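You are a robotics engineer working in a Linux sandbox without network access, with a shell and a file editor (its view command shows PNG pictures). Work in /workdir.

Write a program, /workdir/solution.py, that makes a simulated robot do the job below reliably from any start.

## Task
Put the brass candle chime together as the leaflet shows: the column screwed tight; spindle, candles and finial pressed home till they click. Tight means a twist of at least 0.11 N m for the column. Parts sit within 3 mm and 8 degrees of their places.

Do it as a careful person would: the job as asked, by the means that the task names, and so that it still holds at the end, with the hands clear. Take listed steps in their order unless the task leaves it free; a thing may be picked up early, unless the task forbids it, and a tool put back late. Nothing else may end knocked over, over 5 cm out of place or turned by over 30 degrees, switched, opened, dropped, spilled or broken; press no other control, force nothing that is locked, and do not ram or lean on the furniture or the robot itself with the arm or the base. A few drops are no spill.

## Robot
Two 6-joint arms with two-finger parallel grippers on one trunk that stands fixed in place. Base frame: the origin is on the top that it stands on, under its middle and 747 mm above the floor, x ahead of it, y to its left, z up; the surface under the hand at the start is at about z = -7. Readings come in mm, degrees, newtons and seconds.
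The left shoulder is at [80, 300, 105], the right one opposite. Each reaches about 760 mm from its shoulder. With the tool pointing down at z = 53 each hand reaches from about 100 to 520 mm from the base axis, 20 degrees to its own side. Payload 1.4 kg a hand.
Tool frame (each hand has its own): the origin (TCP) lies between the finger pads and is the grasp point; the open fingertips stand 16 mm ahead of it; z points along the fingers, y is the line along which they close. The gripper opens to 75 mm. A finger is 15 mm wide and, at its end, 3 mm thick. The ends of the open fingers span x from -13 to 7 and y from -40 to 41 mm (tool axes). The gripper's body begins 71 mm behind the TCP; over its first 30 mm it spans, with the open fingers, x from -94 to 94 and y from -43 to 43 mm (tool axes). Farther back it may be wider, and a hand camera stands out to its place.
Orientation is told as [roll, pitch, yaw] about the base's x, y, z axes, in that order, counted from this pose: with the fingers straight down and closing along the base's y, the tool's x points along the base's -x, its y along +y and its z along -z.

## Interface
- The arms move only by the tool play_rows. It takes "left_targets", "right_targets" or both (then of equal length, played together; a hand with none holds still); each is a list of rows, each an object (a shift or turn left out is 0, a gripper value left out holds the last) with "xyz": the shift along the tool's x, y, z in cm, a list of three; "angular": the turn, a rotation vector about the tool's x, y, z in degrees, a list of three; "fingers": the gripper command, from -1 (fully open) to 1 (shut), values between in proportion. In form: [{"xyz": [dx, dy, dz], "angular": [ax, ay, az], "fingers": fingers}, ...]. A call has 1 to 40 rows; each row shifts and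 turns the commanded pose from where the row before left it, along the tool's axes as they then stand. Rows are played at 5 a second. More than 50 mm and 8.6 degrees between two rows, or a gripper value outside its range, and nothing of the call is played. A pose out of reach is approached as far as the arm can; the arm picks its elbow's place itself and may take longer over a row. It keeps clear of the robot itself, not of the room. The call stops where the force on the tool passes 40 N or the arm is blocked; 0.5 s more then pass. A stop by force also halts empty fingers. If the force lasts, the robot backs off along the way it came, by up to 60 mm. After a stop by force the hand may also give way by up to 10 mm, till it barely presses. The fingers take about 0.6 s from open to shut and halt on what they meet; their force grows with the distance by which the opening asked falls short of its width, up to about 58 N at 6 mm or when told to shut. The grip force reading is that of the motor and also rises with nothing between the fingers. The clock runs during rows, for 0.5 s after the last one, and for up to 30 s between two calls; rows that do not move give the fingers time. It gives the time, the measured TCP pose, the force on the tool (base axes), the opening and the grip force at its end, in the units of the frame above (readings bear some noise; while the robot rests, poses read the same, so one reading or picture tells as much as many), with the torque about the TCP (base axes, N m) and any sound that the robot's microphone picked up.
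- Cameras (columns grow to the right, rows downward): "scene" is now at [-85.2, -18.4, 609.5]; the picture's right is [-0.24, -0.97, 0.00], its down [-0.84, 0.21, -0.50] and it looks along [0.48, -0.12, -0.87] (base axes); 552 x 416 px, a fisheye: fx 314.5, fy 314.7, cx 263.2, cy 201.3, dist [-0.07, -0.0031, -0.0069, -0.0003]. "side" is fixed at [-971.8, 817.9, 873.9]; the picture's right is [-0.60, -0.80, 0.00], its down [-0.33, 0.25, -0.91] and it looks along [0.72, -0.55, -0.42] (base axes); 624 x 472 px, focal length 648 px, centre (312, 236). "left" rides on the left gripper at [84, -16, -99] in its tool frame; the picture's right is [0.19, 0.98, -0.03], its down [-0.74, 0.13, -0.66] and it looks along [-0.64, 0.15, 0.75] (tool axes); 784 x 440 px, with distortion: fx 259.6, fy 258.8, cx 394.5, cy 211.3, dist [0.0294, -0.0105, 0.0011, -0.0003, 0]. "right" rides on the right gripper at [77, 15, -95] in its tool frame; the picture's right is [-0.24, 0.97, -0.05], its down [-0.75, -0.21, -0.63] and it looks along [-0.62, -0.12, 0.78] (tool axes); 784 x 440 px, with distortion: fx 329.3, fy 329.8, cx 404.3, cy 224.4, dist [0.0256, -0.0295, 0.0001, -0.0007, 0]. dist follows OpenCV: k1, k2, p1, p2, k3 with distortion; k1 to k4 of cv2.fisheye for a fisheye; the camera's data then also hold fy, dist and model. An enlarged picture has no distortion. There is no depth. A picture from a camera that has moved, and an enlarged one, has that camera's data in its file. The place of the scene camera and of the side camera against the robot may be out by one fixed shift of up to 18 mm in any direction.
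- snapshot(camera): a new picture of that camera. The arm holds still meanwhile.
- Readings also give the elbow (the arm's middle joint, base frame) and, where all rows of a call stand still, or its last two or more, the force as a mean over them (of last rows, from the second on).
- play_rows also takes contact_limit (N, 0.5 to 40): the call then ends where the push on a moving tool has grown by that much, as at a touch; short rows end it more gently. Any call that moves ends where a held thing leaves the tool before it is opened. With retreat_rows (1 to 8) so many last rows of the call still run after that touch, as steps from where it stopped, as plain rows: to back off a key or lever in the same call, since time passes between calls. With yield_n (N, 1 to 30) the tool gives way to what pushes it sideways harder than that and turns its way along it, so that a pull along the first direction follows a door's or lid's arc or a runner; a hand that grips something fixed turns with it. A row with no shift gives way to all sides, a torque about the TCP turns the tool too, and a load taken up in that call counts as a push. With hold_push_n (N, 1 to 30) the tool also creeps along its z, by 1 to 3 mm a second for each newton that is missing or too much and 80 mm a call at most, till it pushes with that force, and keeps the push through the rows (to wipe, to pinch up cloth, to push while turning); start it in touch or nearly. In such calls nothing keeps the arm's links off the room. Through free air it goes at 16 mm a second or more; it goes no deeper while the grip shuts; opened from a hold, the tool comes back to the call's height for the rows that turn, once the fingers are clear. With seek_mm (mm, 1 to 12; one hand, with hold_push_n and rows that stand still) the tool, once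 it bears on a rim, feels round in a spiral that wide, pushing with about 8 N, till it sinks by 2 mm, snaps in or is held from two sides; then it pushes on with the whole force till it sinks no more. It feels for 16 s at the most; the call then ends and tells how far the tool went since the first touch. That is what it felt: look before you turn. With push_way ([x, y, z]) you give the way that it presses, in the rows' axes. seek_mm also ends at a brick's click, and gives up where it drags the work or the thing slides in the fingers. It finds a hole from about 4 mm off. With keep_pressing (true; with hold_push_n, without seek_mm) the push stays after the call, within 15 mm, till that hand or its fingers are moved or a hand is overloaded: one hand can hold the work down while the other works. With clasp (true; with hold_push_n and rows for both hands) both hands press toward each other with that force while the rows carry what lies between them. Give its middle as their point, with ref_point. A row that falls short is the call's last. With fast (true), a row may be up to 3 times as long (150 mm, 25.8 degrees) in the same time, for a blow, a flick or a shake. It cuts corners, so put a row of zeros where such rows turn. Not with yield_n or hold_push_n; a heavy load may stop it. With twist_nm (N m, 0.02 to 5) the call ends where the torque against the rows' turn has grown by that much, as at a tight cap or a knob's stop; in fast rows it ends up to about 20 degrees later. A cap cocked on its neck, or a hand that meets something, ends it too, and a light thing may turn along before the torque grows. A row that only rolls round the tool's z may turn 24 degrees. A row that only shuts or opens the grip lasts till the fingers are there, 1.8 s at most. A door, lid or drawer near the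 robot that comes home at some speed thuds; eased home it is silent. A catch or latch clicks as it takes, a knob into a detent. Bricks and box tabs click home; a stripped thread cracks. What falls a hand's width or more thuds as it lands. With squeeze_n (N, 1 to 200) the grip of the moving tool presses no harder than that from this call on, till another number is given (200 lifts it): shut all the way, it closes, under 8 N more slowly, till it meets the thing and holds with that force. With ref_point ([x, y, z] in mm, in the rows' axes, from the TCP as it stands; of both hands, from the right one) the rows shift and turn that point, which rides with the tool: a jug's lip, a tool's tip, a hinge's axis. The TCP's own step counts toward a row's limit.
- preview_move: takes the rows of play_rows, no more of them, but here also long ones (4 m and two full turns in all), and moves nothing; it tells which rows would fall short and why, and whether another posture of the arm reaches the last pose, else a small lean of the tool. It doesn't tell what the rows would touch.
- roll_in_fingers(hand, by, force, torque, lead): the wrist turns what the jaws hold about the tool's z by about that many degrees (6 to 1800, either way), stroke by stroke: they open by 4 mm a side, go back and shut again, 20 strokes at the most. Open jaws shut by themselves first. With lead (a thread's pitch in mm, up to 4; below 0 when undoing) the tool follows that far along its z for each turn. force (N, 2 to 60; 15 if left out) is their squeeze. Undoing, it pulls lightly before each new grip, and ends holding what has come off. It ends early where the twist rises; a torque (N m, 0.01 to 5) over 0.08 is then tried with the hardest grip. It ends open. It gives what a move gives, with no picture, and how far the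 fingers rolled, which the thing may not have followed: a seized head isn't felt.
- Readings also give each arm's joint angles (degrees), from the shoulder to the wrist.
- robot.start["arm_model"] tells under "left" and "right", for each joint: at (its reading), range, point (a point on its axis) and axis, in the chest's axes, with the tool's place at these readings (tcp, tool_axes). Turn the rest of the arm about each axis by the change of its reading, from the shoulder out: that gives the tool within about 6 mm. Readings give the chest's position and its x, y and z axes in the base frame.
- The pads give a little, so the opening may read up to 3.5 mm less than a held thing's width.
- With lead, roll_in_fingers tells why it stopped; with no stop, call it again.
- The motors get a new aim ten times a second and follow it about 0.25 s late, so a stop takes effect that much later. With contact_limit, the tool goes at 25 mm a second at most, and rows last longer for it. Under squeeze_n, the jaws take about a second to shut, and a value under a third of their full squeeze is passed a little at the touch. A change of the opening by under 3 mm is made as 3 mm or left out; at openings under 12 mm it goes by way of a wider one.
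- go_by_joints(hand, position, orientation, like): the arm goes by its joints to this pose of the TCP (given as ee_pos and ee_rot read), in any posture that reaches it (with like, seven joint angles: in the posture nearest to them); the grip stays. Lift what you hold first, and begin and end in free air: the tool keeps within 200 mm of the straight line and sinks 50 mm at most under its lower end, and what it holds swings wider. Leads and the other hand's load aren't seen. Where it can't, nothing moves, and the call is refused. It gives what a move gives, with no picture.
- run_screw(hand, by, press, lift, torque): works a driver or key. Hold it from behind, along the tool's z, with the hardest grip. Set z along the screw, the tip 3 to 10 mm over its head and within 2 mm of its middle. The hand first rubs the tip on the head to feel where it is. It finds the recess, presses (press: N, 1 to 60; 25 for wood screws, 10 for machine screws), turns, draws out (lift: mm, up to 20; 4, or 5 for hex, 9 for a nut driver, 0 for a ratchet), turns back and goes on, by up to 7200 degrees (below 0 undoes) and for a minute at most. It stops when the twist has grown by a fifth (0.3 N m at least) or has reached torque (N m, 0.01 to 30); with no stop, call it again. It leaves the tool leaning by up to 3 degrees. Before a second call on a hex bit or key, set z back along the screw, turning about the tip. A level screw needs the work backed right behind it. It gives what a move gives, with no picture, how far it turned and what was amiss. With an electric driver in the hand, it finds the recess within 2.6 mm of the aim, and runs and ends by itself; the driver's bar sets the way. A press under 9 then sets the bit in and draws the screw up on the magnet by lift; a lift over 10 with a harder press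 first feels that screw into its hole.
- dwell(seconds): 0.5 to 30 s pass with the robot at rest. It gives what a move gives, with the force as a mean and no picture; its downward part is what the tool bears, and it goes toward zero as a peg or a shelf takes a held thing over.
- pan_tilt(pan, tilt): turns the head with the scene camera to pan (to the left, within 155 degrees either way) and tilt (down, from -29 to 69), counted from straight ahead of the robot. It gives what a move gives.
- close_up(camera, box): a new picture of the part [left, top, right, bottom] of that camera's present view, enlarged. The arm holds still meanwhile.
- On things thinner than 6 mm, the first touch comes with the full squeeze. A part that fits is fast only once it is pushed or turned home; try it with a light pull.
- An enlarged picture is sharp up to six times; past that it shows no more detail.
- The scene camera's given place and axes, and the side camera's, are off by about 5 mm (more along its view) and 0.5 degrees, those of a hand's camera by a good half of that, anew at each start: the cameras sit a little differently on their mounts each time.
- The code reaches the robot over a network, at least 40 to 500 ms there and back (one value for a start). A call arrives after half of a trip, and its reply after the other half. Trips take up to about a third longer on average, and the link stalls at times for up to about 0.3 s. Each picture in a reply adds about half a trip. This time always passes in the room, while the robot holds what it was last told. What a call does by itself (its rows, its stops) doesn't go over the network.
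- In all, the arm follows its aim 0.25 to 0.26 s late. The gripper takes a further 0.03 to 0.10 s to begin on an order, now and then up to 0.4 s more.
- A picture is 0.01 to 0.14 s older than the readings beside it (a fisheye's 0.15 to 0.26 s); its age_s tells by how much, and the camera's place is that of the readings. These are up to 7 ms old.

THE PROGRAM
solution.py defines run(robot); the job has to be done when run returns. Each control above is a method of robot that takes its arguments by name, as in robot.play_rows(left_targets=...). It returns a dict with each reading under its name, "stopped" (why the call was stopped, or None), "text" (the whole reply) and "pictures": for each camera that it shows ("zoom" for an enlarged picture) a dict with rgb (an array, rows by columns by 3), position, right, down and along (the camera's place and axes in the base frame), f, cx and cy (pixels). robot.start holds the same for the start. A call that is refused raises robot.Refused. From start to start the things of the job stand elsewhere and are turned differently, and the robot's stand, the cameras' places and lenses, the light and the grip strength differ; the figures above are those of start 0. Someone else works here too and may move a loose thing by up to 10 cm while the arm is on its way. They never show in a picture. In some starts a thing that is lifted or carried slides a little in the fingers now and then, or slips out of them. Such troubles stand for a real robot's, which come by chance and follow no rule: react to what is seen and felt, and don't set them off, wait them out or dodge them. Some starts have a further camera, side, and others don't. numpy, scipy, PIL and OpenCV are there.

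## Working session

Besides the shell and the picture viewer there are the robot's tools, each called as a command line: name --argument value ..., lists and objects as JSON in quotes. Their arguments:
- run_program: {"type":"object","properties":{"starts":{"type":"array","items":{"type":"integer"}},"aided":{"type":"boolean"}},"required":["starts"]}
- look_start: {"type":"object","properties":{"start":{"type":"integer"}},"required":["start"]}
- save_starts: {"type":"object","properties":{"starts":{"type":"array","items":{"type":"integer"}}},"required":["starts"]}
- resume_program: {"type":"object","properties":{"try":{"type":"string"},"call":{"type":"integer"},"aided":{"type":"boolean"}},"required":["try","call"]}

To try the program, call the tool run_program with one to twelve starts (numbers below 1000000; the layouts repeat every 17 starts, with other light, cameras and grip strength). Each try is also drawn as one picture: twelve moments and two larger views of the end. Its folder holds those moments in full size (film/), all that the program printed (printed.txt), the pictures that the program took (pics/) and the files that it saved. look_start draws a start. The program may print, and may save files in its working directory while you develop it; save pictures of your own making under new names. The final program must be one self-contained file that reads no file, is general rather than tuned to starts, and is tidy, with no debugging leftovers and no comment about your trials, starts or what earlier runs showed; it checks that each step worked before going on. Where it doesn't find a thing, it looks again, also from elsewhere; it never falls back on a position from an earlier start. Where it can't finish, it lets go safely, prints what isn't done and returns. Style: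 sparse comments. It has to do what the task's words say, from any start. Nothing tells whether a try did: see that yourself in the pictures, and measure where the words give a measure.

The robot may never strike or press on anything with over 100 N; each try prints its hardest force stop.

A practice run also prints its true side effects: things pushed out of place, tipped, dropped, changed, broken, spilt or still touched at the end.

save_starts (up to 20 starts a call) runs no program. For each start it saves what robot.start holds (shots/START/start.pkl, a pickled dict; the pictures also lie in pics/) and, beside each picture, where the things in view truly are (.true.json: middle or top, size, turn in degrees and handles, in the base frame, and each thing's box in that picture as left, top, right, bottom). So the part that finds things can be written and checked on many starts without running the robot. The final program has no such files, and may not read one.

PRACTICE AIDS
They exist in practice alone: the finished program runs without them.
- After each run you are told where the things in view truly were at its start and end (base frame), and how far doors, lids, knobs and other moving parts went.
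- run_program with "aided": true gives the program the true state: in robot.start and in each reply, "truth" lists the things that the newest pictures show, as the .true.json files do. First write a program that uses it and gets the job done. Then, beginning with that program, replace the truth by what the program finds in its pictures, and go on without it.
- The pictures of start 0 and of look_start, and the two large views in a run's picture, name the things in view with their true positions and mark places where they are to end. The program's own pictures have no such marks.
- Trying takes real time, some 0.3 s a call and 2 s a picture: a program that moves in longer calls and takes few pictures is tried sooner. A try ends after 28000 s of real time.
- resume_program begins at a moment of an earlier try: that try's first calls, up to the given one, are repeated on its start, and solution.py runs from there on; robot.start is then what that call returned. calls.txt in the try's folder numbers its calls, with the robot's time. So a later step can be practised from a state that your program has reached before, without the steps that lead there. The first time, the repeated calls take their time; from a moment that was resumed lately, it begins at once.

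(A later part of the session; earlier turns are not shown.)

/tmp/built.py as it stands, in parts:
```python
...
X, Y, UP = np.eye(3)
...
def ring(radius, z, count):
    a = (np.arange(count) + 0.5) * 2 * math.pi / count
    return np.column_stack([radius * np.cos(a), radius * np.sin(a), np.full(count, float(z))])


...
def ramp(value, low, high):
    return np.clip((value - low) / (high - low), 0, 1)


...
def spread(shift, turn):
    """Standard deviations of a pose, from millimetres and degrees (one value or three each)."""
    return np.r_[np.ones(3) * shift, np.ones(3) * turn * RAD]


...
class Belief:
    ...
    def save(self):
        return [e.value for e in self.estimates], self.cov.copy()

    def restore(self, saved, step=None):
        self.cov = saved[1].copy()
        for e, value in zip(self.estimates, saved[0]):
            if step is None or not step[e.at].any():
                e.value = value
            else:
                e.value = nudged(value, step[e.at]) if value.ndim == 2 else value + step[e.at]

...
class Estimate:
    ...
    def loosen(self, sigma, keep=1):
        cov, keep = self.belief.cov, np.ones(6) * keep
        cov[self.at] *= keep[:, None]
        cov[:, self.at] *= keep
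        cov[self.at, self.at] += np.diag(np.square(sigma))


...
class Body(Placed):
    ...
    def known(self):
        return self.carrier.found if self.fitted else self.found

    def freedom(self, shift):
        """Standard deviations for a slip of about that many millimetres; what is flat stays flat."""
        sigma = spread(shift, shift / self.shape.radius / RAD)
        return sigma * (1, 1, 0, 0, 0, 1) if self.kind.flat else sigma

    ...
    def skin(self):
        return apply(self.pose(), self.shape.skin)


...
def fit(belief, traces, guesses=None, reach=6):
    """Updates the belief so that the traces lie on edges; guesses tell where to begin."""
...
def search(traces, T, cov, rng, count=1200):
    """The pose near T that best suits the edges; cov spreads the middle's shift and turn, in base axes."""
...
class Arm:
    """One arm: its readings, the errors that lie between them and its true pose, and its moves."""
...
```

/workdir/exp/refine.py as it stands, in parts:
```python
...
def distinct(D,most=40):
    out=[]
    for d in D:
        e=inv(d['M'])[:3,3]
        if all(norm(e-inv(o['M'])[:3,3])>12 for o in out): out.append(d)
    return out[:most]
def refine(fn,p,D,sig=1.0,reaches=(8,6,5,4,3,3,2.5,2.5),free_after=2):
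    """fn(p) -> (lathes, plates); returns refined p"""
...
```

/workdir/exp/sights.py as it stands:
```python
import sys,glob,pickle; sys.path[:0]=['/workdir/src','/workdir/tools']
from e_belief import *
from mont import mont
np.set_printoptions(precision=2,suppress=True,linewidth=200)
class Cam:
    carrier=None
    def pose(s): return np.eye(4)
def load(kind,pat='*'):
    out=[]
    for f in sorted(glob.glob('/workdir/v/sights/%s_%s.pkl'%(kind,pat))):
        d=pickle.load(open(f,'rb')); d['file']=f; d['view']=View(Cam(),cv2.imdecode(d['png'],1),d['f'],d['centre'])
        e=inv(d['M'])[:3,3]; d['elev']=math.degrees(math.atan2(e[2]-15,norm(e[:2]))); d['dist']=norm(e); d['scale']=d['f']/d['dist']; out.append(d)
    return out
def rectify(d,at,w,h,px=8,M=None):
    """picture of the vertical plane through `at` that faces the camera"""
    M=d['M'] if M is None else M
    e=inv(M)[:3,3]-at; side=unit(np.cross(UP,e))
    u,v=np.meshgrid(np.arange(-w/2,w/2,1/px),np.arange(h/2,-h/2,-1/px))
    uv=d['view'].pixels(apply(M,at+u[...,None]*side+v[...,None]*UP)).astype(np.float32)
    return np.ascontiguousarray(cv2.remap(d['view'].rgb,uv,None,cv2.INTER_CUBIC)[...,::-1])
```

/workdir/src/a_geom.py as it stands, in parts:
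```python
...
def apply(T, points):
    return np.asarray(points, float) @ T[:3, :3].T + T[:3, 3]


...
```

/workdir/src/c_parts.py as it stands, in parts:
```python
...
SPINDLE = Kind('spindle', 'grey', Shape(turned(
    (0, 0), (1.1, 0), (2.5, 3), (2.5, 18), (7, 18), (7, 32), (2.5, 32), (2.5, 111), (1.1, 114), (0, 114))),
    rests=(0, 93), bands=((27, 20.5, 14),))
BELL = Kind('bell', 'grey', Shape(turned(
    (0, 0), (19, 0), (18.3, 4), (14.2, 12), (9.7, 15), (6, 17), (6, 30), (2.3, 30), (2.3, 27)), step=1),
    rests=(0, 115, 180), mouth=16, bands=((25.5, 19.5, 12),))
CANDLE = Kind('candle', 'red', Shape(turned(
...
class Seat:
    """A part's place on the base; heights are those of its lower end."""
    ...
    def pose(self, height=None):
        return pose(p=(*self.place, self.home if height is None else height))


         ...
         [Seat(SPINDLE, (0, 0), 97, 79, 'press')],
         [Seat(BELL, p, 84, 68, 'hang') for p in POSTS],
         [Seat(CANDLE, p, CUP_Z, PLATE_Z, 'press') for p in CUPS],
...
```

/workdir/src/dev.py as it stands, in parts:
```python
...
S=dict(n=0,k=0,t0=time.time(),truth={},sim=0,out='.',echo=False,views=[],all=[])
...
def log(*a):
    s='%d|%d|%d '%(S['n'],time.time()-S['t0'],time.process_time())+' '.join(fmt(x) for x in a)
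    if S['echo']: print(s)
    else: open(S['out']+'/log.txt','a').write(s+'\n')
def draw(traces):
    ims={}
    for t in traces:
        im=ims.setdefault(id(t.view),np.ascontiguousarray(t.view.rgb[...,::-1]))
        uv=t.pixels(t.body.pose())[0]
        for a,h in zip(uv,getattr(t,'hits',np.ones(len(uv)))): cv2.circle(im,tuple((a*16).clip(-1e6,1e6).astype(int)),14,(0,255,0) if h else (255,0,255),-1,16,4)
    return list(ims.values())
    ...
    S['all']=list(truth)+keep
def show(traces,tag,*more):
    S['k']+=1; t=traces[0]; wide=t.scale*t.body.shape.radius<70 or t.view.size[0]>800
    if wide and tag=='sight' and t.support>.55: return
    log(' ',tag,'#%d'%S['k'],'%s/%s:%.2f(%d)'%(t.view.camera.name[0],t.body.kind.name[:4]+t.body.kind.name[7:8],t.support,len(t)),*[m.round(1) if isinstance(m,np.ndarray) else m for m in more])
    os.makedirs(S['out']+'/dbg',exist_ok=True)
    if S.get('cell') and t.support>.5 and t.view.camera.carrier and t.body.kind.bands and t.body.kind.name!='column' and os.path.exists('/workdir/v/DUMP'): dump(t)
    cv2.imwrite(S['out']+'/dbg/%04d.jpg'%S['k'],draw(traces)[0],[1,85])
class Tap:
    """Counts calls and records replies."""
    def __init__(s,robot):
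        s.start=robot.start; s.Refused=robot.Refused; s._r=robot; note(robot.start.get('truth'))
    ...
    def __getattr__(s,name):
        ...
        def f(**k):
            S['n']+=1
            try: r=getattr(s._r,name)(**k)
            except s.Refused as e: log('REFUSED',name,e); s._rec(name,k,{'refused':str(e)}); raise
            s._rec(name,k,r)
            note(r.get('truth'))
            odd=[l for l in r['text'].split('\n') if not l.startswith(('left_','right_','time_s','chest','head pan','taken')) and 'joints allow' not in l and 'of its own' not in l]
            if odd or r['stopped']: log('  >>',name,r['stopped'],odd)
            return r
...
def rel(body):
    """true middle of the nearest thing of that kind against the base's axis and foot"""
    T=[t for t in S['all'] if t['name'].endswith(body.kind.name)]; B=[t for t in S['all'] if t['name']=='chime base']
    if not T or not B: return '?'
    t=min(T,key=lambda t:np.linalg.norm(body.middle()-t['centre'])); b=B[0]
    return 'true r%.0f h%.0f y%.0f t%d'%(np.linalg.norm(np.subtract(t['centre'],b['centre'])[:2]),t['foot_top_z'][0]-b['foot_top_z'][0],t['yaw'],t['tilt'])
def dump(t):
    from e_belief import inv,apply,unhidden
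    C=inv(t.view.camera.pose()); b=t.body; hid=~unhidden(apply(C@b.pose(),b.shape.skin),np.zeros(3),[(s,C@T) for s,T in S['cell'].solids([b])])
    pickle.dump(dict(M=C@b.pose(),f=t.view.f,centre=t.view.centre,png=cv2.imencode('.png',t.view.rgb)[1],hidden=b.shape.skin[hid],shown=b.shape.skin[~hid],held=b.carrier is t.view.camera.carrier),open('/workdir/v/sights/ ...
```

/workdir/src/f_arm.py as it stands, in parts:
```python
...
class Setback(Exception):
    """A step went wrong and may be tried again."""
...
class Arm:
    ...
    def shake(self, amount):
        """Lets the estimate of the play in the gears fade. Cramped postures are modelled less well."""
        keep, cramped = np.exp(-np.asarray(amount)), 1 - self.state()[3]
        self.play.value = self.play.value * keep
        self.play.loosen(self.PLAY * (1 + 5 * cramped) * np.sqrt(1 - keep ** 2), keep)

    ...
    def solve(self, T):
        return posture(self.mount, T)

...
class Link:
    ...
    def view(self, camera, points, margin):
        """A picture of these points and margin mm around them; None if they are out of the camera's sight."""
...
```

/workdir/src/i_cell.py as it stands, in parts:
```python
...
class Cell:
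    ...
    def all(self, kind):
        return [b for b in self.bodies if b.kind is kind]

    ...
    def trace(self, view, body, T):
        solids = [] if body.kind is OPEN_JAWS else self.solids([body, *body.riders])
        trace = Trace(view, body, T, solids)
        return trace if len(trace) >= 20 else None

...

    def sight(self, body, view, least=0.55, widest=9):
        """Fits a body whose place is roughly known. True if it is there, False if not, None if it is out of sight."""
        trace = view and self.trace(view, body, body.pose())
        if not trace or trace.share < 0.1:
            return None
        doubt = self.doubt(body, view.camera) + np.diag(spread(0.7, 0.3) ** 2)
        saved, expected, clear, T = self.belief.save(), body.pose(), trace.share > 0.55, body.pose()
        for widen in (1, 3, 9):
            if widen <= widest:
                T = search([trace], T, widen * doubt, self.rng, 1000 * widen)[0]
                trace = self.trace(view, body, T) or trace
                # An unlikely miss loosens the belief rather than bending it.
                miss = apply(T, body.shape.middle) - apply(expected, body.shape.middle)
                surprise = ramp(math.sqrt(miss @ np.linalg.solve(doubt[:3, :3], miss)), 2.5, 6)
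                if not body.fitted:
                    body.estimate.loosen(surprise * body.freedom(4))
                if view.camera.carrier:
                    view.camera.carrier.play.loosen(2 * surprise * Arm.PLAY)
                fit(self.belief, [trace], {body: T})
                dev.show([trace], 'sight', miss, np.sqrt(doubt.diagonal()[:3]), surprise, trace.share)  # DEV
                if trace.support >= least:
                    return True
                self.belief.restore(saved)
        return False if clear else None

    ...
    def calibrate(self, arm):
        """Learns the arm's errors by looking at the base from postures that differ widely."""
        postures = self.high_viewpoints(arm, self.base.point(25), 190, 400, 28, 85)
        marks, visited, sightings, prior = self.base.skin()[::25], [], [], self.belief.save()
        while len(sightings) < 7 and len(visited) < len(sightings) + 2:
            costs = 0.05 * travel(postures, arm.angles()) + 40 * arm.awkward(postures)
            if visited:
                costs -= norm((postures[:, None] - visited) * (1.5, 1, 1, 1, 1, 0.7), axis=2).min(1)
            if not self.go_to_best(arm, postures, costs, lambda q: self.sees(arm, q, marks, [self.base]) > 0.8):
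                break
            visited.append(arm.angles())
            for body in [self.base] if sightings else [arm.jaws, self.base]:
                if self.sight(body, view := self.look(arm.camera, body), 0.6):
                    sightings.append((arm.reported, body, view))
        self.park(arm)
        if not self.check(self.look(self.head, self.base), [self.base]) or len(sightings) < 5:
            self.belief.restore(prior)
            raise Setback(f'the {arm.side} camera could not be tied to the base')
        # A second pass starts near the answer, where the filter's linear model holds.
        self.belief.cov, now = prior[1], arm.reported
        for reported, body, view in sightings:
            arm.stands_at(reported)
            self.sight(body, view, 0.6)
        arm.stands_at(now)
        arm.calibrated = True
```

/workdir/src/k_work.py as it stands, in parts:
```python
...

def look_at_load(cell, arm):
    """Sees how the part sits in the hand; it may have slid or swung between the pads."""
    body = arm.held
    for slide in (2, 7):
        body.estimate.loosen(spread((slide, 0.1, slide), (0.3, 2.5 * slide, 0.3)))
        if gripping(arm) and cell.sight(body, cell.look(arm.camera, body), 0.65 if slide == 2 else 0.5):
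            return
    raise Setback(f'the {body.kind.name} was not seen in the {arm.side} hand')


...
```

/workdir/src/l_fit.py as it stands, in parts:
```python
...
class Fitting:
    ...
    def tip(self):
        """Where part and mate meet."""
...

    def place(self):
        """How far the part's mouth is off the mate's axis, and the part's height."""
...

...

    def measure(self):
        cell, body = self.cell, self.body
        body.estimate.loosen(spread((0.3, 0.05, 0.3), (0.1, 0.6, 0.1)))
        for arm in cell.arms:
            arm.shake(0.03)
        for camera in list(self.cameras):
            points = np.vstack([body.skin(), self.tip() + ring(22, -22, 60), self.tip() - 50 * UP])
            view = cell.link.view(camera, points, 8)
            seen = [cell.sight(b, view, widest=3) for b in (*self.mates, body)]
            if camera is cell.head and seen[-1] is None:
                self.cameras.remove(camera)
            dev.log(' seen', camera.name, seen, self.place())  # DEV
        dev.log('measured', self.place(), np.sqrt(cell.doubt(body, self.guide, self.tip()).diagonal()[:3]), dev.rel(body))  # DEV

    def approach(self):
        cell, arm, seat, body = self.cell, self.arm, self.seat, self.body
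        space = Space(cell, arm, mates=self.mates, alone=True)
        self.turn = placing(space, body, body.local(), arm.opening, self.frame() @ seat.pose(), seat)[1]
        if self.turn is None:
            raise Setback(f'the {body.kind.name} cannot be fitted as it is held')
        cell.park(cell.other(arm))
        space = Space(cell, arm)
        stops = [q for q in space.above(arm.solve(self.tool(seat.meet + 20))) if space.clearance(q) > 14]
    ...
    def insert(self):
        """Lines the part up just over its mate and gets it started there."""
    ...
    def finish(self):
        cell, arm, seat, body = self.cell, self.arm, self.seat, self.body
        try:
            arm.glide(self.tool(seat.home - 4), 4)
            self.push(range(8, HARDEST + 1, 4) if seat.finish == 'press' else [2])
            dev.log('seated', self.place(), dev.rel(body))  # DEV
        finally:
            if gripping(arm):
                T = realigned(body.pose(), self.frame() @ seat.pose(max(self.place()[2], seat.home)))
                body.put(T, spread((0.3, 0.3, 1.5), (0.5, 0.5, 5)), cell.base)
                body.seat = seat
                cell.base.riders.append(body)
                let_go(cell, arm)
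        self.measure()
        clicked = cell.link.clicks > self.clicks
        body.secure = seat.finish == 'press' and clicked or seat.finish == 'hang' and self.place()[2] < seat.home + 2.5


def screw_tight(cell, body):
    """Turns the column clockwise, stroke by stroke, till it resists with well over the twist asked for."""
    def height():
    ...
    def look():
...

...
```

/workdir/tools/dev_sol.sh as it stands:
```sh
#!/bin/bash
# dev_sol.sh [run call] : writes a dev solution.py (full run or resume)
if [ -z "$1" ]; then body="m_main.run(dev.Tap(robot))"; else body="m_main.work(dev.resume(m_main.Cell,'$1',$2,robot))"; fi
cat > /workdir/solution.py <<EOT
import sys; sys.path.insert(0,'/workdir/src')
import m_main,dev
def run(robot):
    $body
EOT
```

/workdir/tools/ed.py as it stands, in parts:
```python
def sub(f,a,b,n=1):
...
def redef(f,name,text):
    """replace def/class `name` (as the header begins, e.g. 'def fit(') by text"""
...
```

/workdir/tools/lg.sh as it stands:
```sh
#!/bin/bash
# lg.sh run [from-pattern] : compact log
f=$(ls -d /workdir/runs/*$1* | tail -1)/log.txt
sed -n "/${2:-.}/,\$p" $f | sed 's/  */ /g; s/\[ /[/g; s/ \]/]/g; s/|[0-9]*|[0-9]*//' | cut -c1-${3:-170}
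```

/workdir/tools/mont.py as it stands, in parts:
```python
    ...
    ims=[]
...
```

View /workdir/v/a.png

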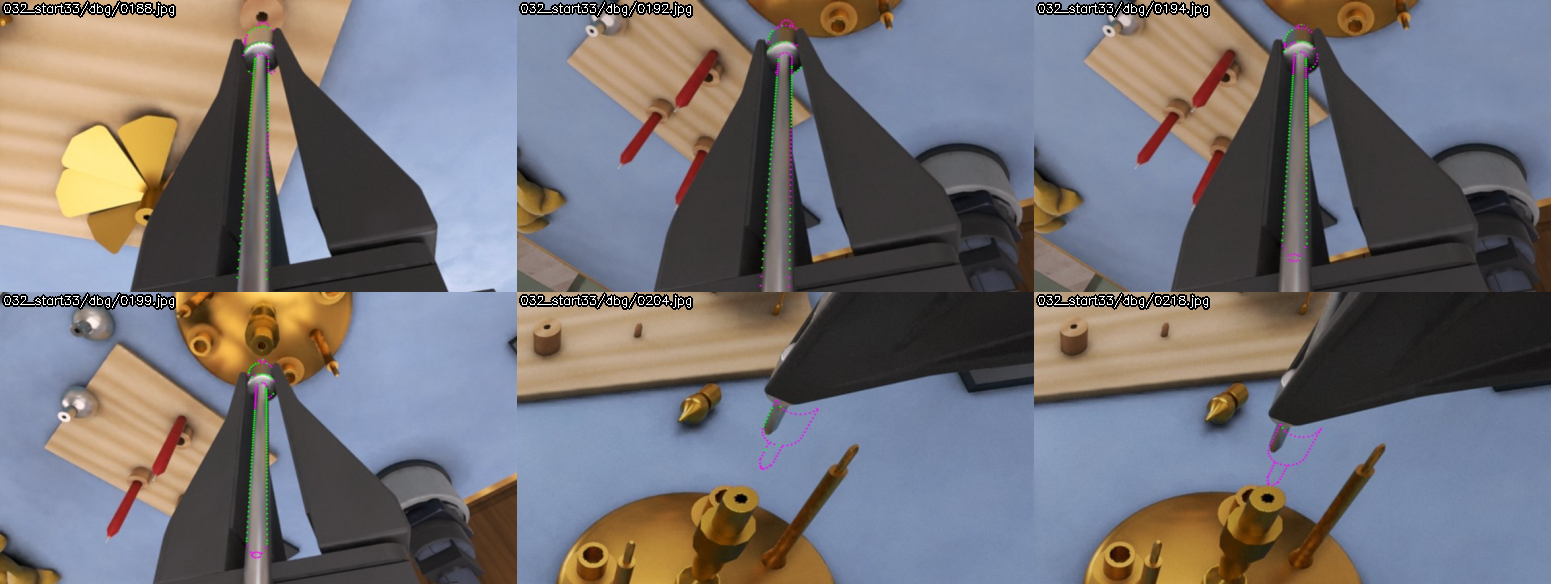

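```bash
cd /workdir && ls v/sights | cut -d_ -f1 | sort | uniq -c | tr '\n' ' '; rm v/sights/spindle_032_start33_{019[2-9],02*}.pkl; cd exp && python3 - <<'E'
from refine import *
ims=[]
for kind,at,w,h in(('spindle',57,30,125),('bell',15,50,50),('candle',42,30,100),('finial',18,30,50),('carousel',40,90,100)):
    D=distinct(load(kind),100); D.sort(key=lambda d:-d['scale']*math.cos(d['elev']*RAD)**2)
    print(kind,len(D),[(int(d['elev']),float(round(d['scale'],1))) for d in D[:3]])
    row=[rectify(d,np.array([0,0,at*1.]),w,h,5) for d in D[:2]]
    row=np.vstack(row) if h<60 else np.hstack(row[:1 if w>80 else 2])
    ims.append(np.pad(row,((0,625-len(row)),(0,0),(0,0))))
cv2.imwrite('/workdir/v/a.png',np.hstack(ims))
E
```

```text
     83 base     667 bell       8 candle      15 candleboard       6 carousel      87 column       3 fanwheel       5 finial       8 jaws       2 leaflet       6 partsboard      29 spindle spindle 9 [(10, 2.8), (3, 2.3), (16, 1.5)]
bell 54 [(11, 7.0), (13, 6.9), (3, 6.3)]
candle 8 [(47, 1.3), (51, 1.5), (53, 1.6)]
finial 4 [(15, 8.1), (42, 2.6), (15, 1.4)]
carousel 6 [(11, 1.2), (21, 1.2), (25, 1.3)]
```

View /workdir/v/a.png

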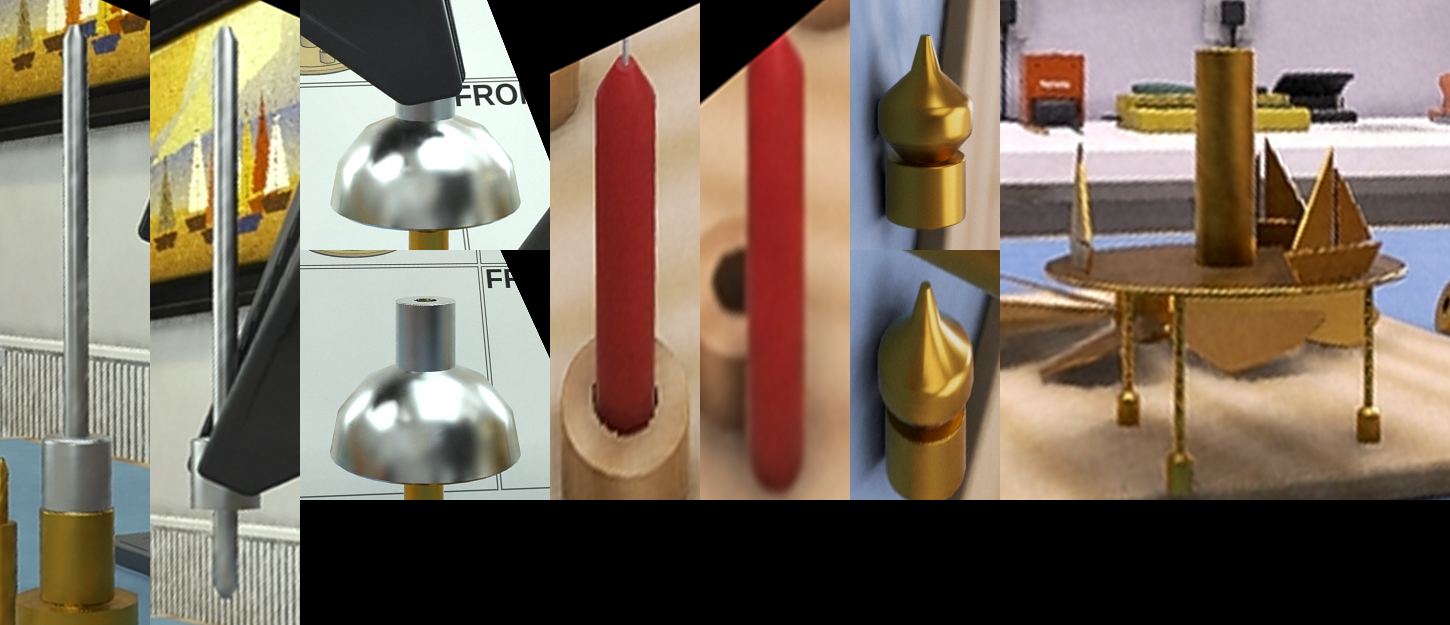

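```bash
cd /workdir/exp && cat > ref2.py <<'E'
from refine import *
def lathe(*prof): return lambda p:([(0,0,[tuple(p[x] if isinstance(x,str) else x for x in v) for v in prof])],[])
M=dict(
spindle=(lathe((0,0),('t0',0),('r0','z0'),('r0',18),('R',18),('R','z1'),('R2','z2'),('r','z2'),('r','z3'),('t',114),(0,114)),dict(t0=1.1,r0=2.5,z0=3,R=7,z1=31,R2=6,z2=32,r=2.5,z3=111,t=1.1)),
bell=(lathe((0,0),('R',0),('r1','z1'),('r2','z2'),('r3','z3'),('r','z4'),('r',30),('b',30),('b',27)),dict(R=19,r1=17.8,z1=6,r2=14.2,z2=12,r3=9.7,z3=15,r=6,z4=16.5,b=2.3)),
candle=(lathe((0,0),('t',0),('R','z0'),('R','z1'),('r','z2'),('w','z2'),('w',85),(0,85)),dict(t=4.6,R=6,z0=2,z1=72.8,r=1.6,z2=79.8,w=.6)),
finial=(lathe(('b',3),('b',0),('R',0),('R','z1'),('r1','z1'),('r2','z2'),('r3','z3'),('r4','z4'),('r5','z5'),('t',36),(0,36)),dict(b=2.8,R=8,z1=12,r1=5,r2=9.4,z2=17.2,r3=9.3,z3=22.7,r4=6.4,z4=25.8,r5=2.9,z5=29,t=1)))
for kind in sys.argv[1:]:
    D=distinct(load(kind),200); D.sort(key=lambda d:-d['scale']); print(kind,end=' '); refine(*M[kind],D[:50])
E
python3 ref2.py spindle bell; cd ..; tools/lg.sh 032_start19 PLAN 130 | awk '$1>=300 && $1<=334' | grep "measured\|grasp\|lowered"; tools/lg.sh 032_start19 PLAN 130 | grep "SETB\|>>" | head -5; grep -o "^[0-9|]* CHECK.*" runs/032_start19/log.txt | head -3
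```

```text
spindle 9 views rms 0.55 support 0.787 t0=1.04(0.81) r0=2.52(0.32) z0=2.97(0.95) R=6.95(0.07) z1=30.72(0.59) R2=6.28(0.07) z2=31.54(0.38) r=2.49(0.03) z3=110.89(0.30) t=1.14(0.05)
bell 50 views rms 0.46 support 0.899 R=18.97(0.04) r1=17.57(0.07) z1=7.61(0.21) r2=14.11(0.58) z2=12.05(0.60) r3=10.11(0.66) z3=15.24(0.38) r=5.91(0.02) z4=16.90(0.09) b=2.29(0.02)
308 grasp miss [0.34 -0.46 0.58]
321 measured [0.19 -1.5 103.36] [0.1 0.06 0.08] true r55 h103 y9 t0
326 measured [0.5 -0.44 90.17] [0.1 0.04 0.08] true r55 h90 y9 t0
327 lowered 0 [-0.27 0.14 77.35] [0.1 1.2 0.6] true r54 h77 y9 t1
285 >> play_rows None [heard: snap]
3376 SETBACK the fingers missed the bell
3453 SETBACK the fingers missed the bell
3461 SETBACK the bell cannot be taken up as it lies
3467 SETBACK the bell cannot be taken up as it lies
60|144|20 CHECKPOINT next column
252|513|27 CHECKPOINT next spindle
300|622|30 CHECKPOINT next bell
```

```bash
cd /workdir && python3 - <<'E'
import sys; sys.path.insert(0,'tools')
from ed import *
sub('c_parts.py',"(7, 18), (7, 32), (2.5, 32), (2.5, 111), (1.1, 114), (0, 114))),","(7, 18), (7, 31), (6.3, 31.8), (2.5, 31.8), (2.5, 111), (1.1, 114),\n    (0, 114))),")
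sub('c_parts.py',"(18.3, 4), (14.2, 12), (9.7, 15), (6, 17), (6, 30), (2.3, 30), (2.3, 27)), step=1),","(17.6, 7.6), (14.1, 12.1), (10.1, 15.2), (5.9, 16.9), (5.9, 30), (2.3, 30), (2.3, 27)), step=1),")
sub('c_parts.py',"mouth=16","mouth=14")
sub('c_parts.py',"Seat(BELL, p, 84, 68,","Seat(BELL, p, 86, 71,")
redef('i_cell.py','def sight(','''
    def sight(self, body, *views, least=0.55, widest=9):
        """Fits a body whose place is roughly known. True if it is there, False if not, None if it is out of sight."""
        T = expected = body.pose()
        traces = [t for t in (self.trace(view, body, T) for view in views if view) if t and t.share > 0.1]
        if not traces:
            return None
        doubt = self.doubt(body, traces[-1].view.camera) + np.diag(spread(0.7, 0.3) ** 2)
        saved, best, clear = self.belief.save(), (least, None), max(t.share for t in traces) > 0.55
        for widen in (1, 3, 9):
            if widen <= widest and best[0] < least + 0.05:
                T = search(traces, T, widen * doubt, self.rng, 1000 * widen)[0]
                traces = [self.trace(t.view, body, T) or t for t in traces]
                # An unlikely miss loosens the belief rather than bending it, and has to fit the better.
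                miss = apply(T, body.shape.middle) - apply(expected, body.shape.middle)
                surprise = ramp(math.sqrt(miss @ np.linalg.solve(doubt[:3, :3], miss)), 2.5, 6)
                if not body.fitted:
                    body.estimate.loosen(surprise * body.freedom(4))
                for arm in filter(None, (t.view.camera.carrier for t in traces)):
                    arm.play.loosen(2 * surprise * Arm.PLAY)
                fit(self.belief, traces, {body: T})
                dev.show(traces, 'sight', miss, np.sqrt(doubt.diagonal()[:3]), surprise)  # DEV
                supports = [t.support for t in traces]
                merit = min(np.mean(supports), min(supports) + 0.2) - 0.12 * surprise
                if merit > best[0]:
                    best = merit, self.belief.save()
                self.belief.restore(saved)
        if best[1]:
            self.belief.restore(best[1])
            return True
        return False if clear else None
''')
sub('i_cell.py',"view := self.look(arm.camera, body), 0.6)","view := self.look(arm.camera, body), least=0.6)")
sub('i_cell.py',"self.sight(body, view, 0.6)","self.sight(body, view, least=0.6)")
sub('k_work.py',"cell.look(arm.camera, body), 0.65 if slide == 2 else 0.5)","cell.look(arm.camera, body), least=0.5, widest=3)")
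redef('l_fit.py','def measure(','''
    def measure(self):
        """Places part and mates by all cameras at once; the views have to agree."""
        cell, body = self.cell, self.body
        for arm in cell.arms:
            arm.shake(0.03)
        points = np.vstack([body.skin(), self.tip() + ring(22, -22, 60), self.tip() - 50 * UP])
        views = [view for camera in self.cameras if (view := cell.link.view(camera, points, 8))]
        if any([cell.sight(mate, view, widest=3) is False for view in views for mate in self.mates[:1]]):
            raise Setback('the base is not where it was')
        for mate in self.mates[1:]:
            cell.sight(mate, *views, least=0.5, widest=1)
        views = [view for view in views if (trace := cell.trace(view, body, body.pose())) and len(trace) > 35]
        if all(view.camera is not cell.head for view in views):
            self.cameras = [camera for camera in self.cameras if camera.carrier]
        for slide in (0.3, 5):
            body.estimate.loosen(sliding(slide) if body.carrier is self.arm else spread((0, 0, slide), 0))
            if cell.sight(body, *views, least=0.5, widest=3):
                dev.log('measured', len(views), self.place(), dev.rel(body))  # DEV
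                return
        raise Setback(f'the {body.kind.name} was not seen at its place')
''')
sub('k_work.py',"""def look_at_load(cell, arm):""","""def sliding(shift):
    return spread((shift, 0.05, shift), (0.15, 2.5 * shift, 0.15))


def look_at_load(cell, arm):""")
sub('k_work.py',"spread((slide, 0.1, slide), (0.3, 2.5 * slide, 0.3))","sliding(slide)")
sub('l_fit.py',"""    body.secure = seat.finish == 'press' and clicked or seat.finish == 'hang' and self.place()[2] < seat.home + 2.5
""","""    body.secure = seat.finish == 'press' and clicked or seat.finish == 'hang' and self.place()[2] < seat.home + 2.5
        if seat.finish == 'hang' and body.kind is not BELL: body.secure = True  # DEV
        if not body.secure and seat.finish != 'screw':
            raise Setback(f'the {body.kind.name} is not home yet')
""")
redef('dev.py','def show(','''
def show(traces,tag,*more):
  for t in traces:
    S['k']+=1; wide=t.scale*t.body.shape.radius<70 or t.view.size[0]>800
    if wide and tag=='sight' and t.support>.55 and len(traces)==1: return
    log(' ',tag,'#%d'%S['k'],'%s/%s:%.2f(%d,%.2f)'%(t.view.camera.name[0],t.body.kind.name[:4]+t.body.kind.name[7:8],t.support,len(t),t.share),*[m.round(1) if isinstance(m,np.ndarray) else m for m in more*(t is traces[-1])])
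    os.makedirs(S['out']+'/dbg',exist_ok=True)
    if S.get('cell') and t.support>.5 and t.view.camera.carrier and t.body.kind.name in ('candle','carousel','fan wheel','finial','spindle') and os.path.exists('/workdir/v/DUMP'): dump(t)
    cv2.imwrite(S['out']+'/dbg/%04d.jpg'%S['k'],draw([t])[0],[1,85])
''')
sub('dev.py',"            S['n']+=1\n","            S['n']+=1\n            if S['n']>1500 or os.path.exists('/workdir/v/STOP'): raise SystemError('dev limit')\n")
E
python3 tools/build.py; rm v/sights/bell_*; tools/dev_sol.sh 032_start19 300; du -sh runs
```

```text
2067 lines
1.9G	runs
```

resume_program --try "032_start19" --call 300 --aided true

```text
start 19: the program crashed; ended at 1133 s after 362 calls; force stops 0; side effects: chimes fan is still touched; picture: runs/033_start19/film.png
truly, at the start (base frame, mm): chime base middle [313.0, -23.0, 42.0], turned 82.0 degrees; boat carousel middle [232.0, -382.0, 40.0], turned 168.0 degrees; fan wheel middle [341.0, -381.0, 12.0], turned -70.0 degrees; bell middle [132.0, 189.0, 7.0], turned -130.0 degrees; bell middle [410.0, 352.0, 7.0], turned -18.0 degrees; column middle [385.0, -132.0, 4.0], turned 1.0 degrees; spindle middle [386.0, -241.0, 57.0], turned -95.0 degrees; finial middle [354.0, -220.0, 9.0], turned -170.0 degrees; chime candle middle [228.0, 205.0, 42.0], turned 101.0 degrees; chime candle middle [297.0, 237.0, 42.0], turned -116.0 degrees; chime candle middle [238.0, 139.0, 42.0], turned 1.0 degrees; chime candle middle [308.0, 148.0, 42.0], turned 31.0 degrees; brass parts board middle [304.0, -314.0, 4.0], turned -95.0 degrees; candle board middle [302.0, 193.0, 4.0], turned -83.0 degrees; leaflet middle [557.0, -7.0, 125.0], turned -89.0 degrees; yellow napkin middle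 [274.0, 610.0, 8.0], its own corners [[158.0, 653.0, -4.0], [195.0, 567.0, -8.0], [333.0, 515.0, -5.0], [305.0, 669.0, -4.0]], 33% lying open
truly, at the end (base frame, mm): chime base middle [313.0, -23.0, 42.0], turned 82.0 degrees; boat carousel middle [313.0, -23.0, 107.0], turned -100.0 degrees; fan wheel middle [313.0, -25.0, 209.0], turned 89.0 degrees; bell middle [321.0, 31.0, 78.0], turned 8.0 degrees; bell middle [305.0, -76.0, 78.0], turned -87.0 degrees; column middle [313.0, -23.0, 47.0], turned 166.0 degrees; spindle middle [313.0, -23.0, 128.0], turned 138.0 degrees; finial middle [355.0, -220.0, 9.0], turned -170.0 degrees; chime candle middle [362.0, 14.0, 47.0], turned 135.0 degrees; chime candle middle [275.0, 27.0, 47.0], turned 72.0 degrees; chime candle middle [263.0, -60.0, 47.0], turned -130.0 degrees; chime candle middle [350.0, -73.0, 47.0], turned 53.0 degrees; leaflet middle [557.0, -7.0, 125.0], turned -89.0 degrees; candle board middle [302.0, 192.0, 4.0], turned -83.0 degrees; brass parts board middle [304.0, -314.0, 4.0], turned -95.0 degrees
Traceback (most recent call last):
  File "solution.py", line 4, in run
    m_main.work(dev.resume(m_main.Cell,'032_start19',300,robot))
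    ~~~~~~~~~~~^^^^^^^^^^^^^^^^^^^^^^^^^^^^^^^^^^^^^^^^^^^^^^^^^
  File "/workdir/src/m_main.py", line 111, in work
    advance(cell)
    ~~~~~~~^^^^^^
  File "/workdir/src/m_main.py", line 81, in advance
    fit_load(cell, grasp.arm, seats[k])
    ~~~~~~~~^^^^^^^^^^^^^^^^^^^^^^^^^^^
  File "/workdir/src/m_main.py", line 14, in fit_load
    fitting.approach()
    ~~~~~~~~~~~~~~~~^^
  File "/workdir/src/l_fit.py", line 83, in approach
    if camera.carrier and not cell.check(cell.look(camera, cell.base), [cell.base]):
                              ~~~~~~~~~~^^^^^^^^^^^^^^^^^^^^^^^^^^^^^^^^^^^^^^^^^^^
  File "/workdir/src/i_cell.py", line 203, in check
    elif view.camera is self.head:
         ^^^^^^^^^^^
AttributeError: 'NoneType' object has no attribute 'camera'
```

```bash
cd /workdir; tools/lg.sh 033_start19 PLAN 120 | grep "PLAN\|SETB\|>>\|lowered\|RELOC\|seated\|screwed\|CHECK\|in hand" | head -70;  tools/lg.sh 033_start19 "PLAN carousel" 120 | grep "measured\|pushed"
```

```text
306 PLAN bell 3.21 left -24 12 [54.10 0] off [-0.3 0.8 -0.2] tilt 1/0
319 in hand [0.24 -0.22 -0.25 0.52 -0. 0.13] 10.30
345 lowered 0 [0.62 -0.25 80.06] [-0.2 -0.8 0.9] true r53 h80 y9 t0
348 seated [0.61 -0.1 71.51] true r54 h71 y9 t0
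360 CHECKPOINT next bell
360 PLAN bell 2.38 left -24 12 [-54.10 0] off [5.6 5.4 -8.1] tilt 1/0
373 in hand [0.11 0.2 -0.64 -0.32 -0.02 -0.29] 10.60
390 lowered 0 [0.52 -0.3 77.99] [0. -0.2 0.2] true r54 h77 y-86 t0
393 seated [0.2 0. 71.38] true r54 h71 y-86 t0
405 CHECKPOINT next candle
405 PLAN candle 1.57 left 0 12 [44.10 44.10] off [2.7 3.2 -0.3] tilt 2/0
418 in hand [0.34 -0.05 2.3 0.42 2.29 -0.] 11.00
433 lowered 0 [0.11 -0.44 19.81] [0.1 0. 0.8] true r63 h18 y72 t3
436 >> play_rows None [heard: snap]
437 seated [-0.83 0.58 13.82] true r63 h12 y72 t1
449 CHECKPOINT next candle
449 PLAN candle 2.04 left 0 12 [44.10 -44.10] off [0.3 1.3 3.7] tilt 2/0
462 in hand [-1.01 -0.11 1.92 0.4 0.94 -0.11] 11.90
484 lowered 0 [0.23 0.2 19.53] [0.2 -0.9 -0.6] true r61 h14 y135 t0
488 >> play_rows None [heard: snap]
489 seated [0.17 -0.02 17.55] true r61 h12 y135 t0
501 CHECKPOINT next candle
501 PLAN candle 2.05 left 12 12 [-44.10 44.10] off [0.4 1. 5.4] tilt 0/0
514 in hand [2.21 -0.17 1.54 0.31 4.48 -0.73] 11.00
532 lowered 0 [0.9 -0.01 19.74] [0.3 0. 0.1] true r62 h14 y-130 t0
536 >> play_rows None [heard: snap]
537 seated [0.22 0.11 17.44] true r62 h12 y-130 t0
550 CHECKPOINT next candle
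550 PLAN candle 4.17 left 24 12 [-44.10 -44.10] off [0.2 0.7 5.5] tilt 1/0
563 in hand [4.15 -0.27 -0.33 0.73 7.74 -0.06] 11.00
581 lowered 0 [0.52 0.28 15.31] [-0.2 -1.7 0.1] true r62 h15 y53 t0
585 >> play_rows None [heard: snap]
586 seated [-0.13 0.33 11.89] true r62 h12 y53 t0
598 CHECKPOINT next carousel
598 PLAN carousel 1.91 right -36 12 [0 0] off [-0.3 -1.3 -2.] tilt 1/0
610 in hand [-0.14 0.07 -0.58 -1.17 -0.19 1.35] 11.20
625 lowered 0 [0.09 0.13 147.02] [-0.4 0.4 -0.5] true r1 h146 y-100 t1
628 seated [-0.54 0.13 75.67] true r0 h75 y-100 t1
641 CHECKPOINT next fan wheel
641 PLAN fan wheel 1.49 right 36 16 [0 0] off [-0.7 -0.5 -0.6] tilt 0/0
657 in hand [0.05 0.28 -0.84 -0.43 -0.23 0.04] 15.10
620 measured 2 [0.94 -1.48 174.41] true r2 h173 y-99 t0
624 measured 2 [0.02 0.34 162.97] true r0 h162 y-100 t1
627 pushed 2 [-0.34 -0.73 75.04] [-0.2 -1.6 1.9] true r1 h75 y-100 t1
633 measured 2 [-0.58 0.21 74.99] true r0 h75 y-100 t0
```

View /workdir/runs/033_start19/film.png

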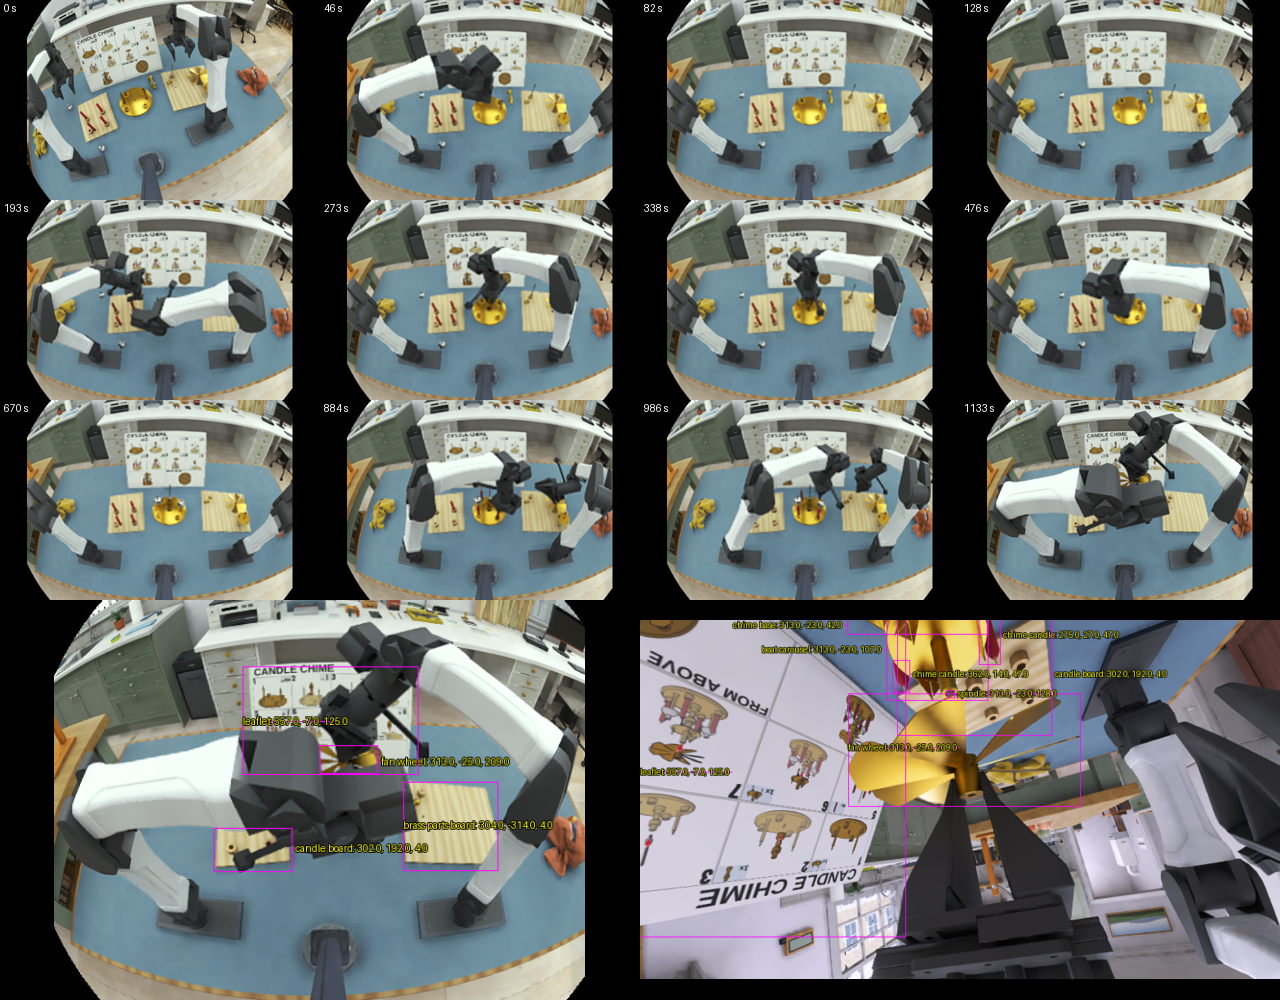

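```bash
cd /workdir && tools/lg.sh 033_start19 PLAN 130 | awk '$1>=449 && $1<=484' | grep "/cand:\|meas\|grasp" | head -30;  python3 tools/mont.py v/a.png 3 0.66 $(tools/lg.sh 033_start19 PLAN 130 | awk '($1==459 || $1==462|| $1==483) && $2=="sight" && $4 ~ /cand:/ {printf "runs/033_start19/dbg/%04d.jpg ", substr($3,2)}') $(tools/lg.sh 033_start19 PLAN 130 | awk '($1==580) && $2=="sight" && $4 ~ /cand:/ {printf "runs/033_start19/dbg/%04d.jpg ", substr($3,2)}')
```

```text
452 sight #125 l/cand:0.90(153,1.00) [-1. -0.7 1.5] [2.4 1.6 1.4] 0.00
453 sight #127 l/cand:0.83(153,1.00) [0.7 0.7 -1.4] [0.7 0.7 0.8] 0.00
453 sight #128 l/cand:0.78(128,0.84) [0.6 -0.3 -0.5] [0.7 0.7 0.8] 0.00
453 sight #129 l/cand:0.86(137,0.86) [0.4 -0.2 0.3] [0.7 0.7 0.8] 0.00
456 sight #130 l/cand:0.95(161,1.00) [0.2 0.5 0.5] [1.3 1.1 1.] 0.00
459 sight #131 l/cand:0.93(158,1.00) [0.1 -0.2 0.7] [1.2 1. 0.9] 0.00
459 grasp miss [-0.49 0. -0.27]
462 sight #132 l/cand:0.91(117,0.74) [0.2 0.1 0.3] [2.1 1.5 2.5] 0.00
465 sight #135 l/cand:0.90(116,0.73) [0.1 -0.1 0.] [1.2 2. 2.2] 0.00
472 sight #140 l/cand:0.79(117,0.74)
472 sight #141 s/cand:0.92(65,0.40)
472 sight #142 r/cand:0.78(83,0.61) [-0.4 -1.4 0.3] [0.8 0.9 1.] 0.00
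472 measured 3 [3.21 -3.95 53.56] true r65 h49 y135 t3
479 sight #145 l/cand:0.75(113,0.71)
479 sight #146 s/cand:0.94(41,0.25)
479 sight #147 r/cand:0.81(84,0.54) [-0.1 -0.2 0.4] [0.7 0.8 0.8] 0.00
479 measured 3 [-0.99 -0.92 35.48] true r62 h30 y136 t0
483 sight #150 l/cand:0.75(111,0.70)
483 sight #151 s/cand:0.92(38,0.23)
483 sight #152 r/cand:0.82(83,0.54) [0. -0.1 0.4] [0.7 0.8 0.8] 0.00
483 measured 3 [-0.5 0.18 34.11] true r61 h29 y135 t0
```

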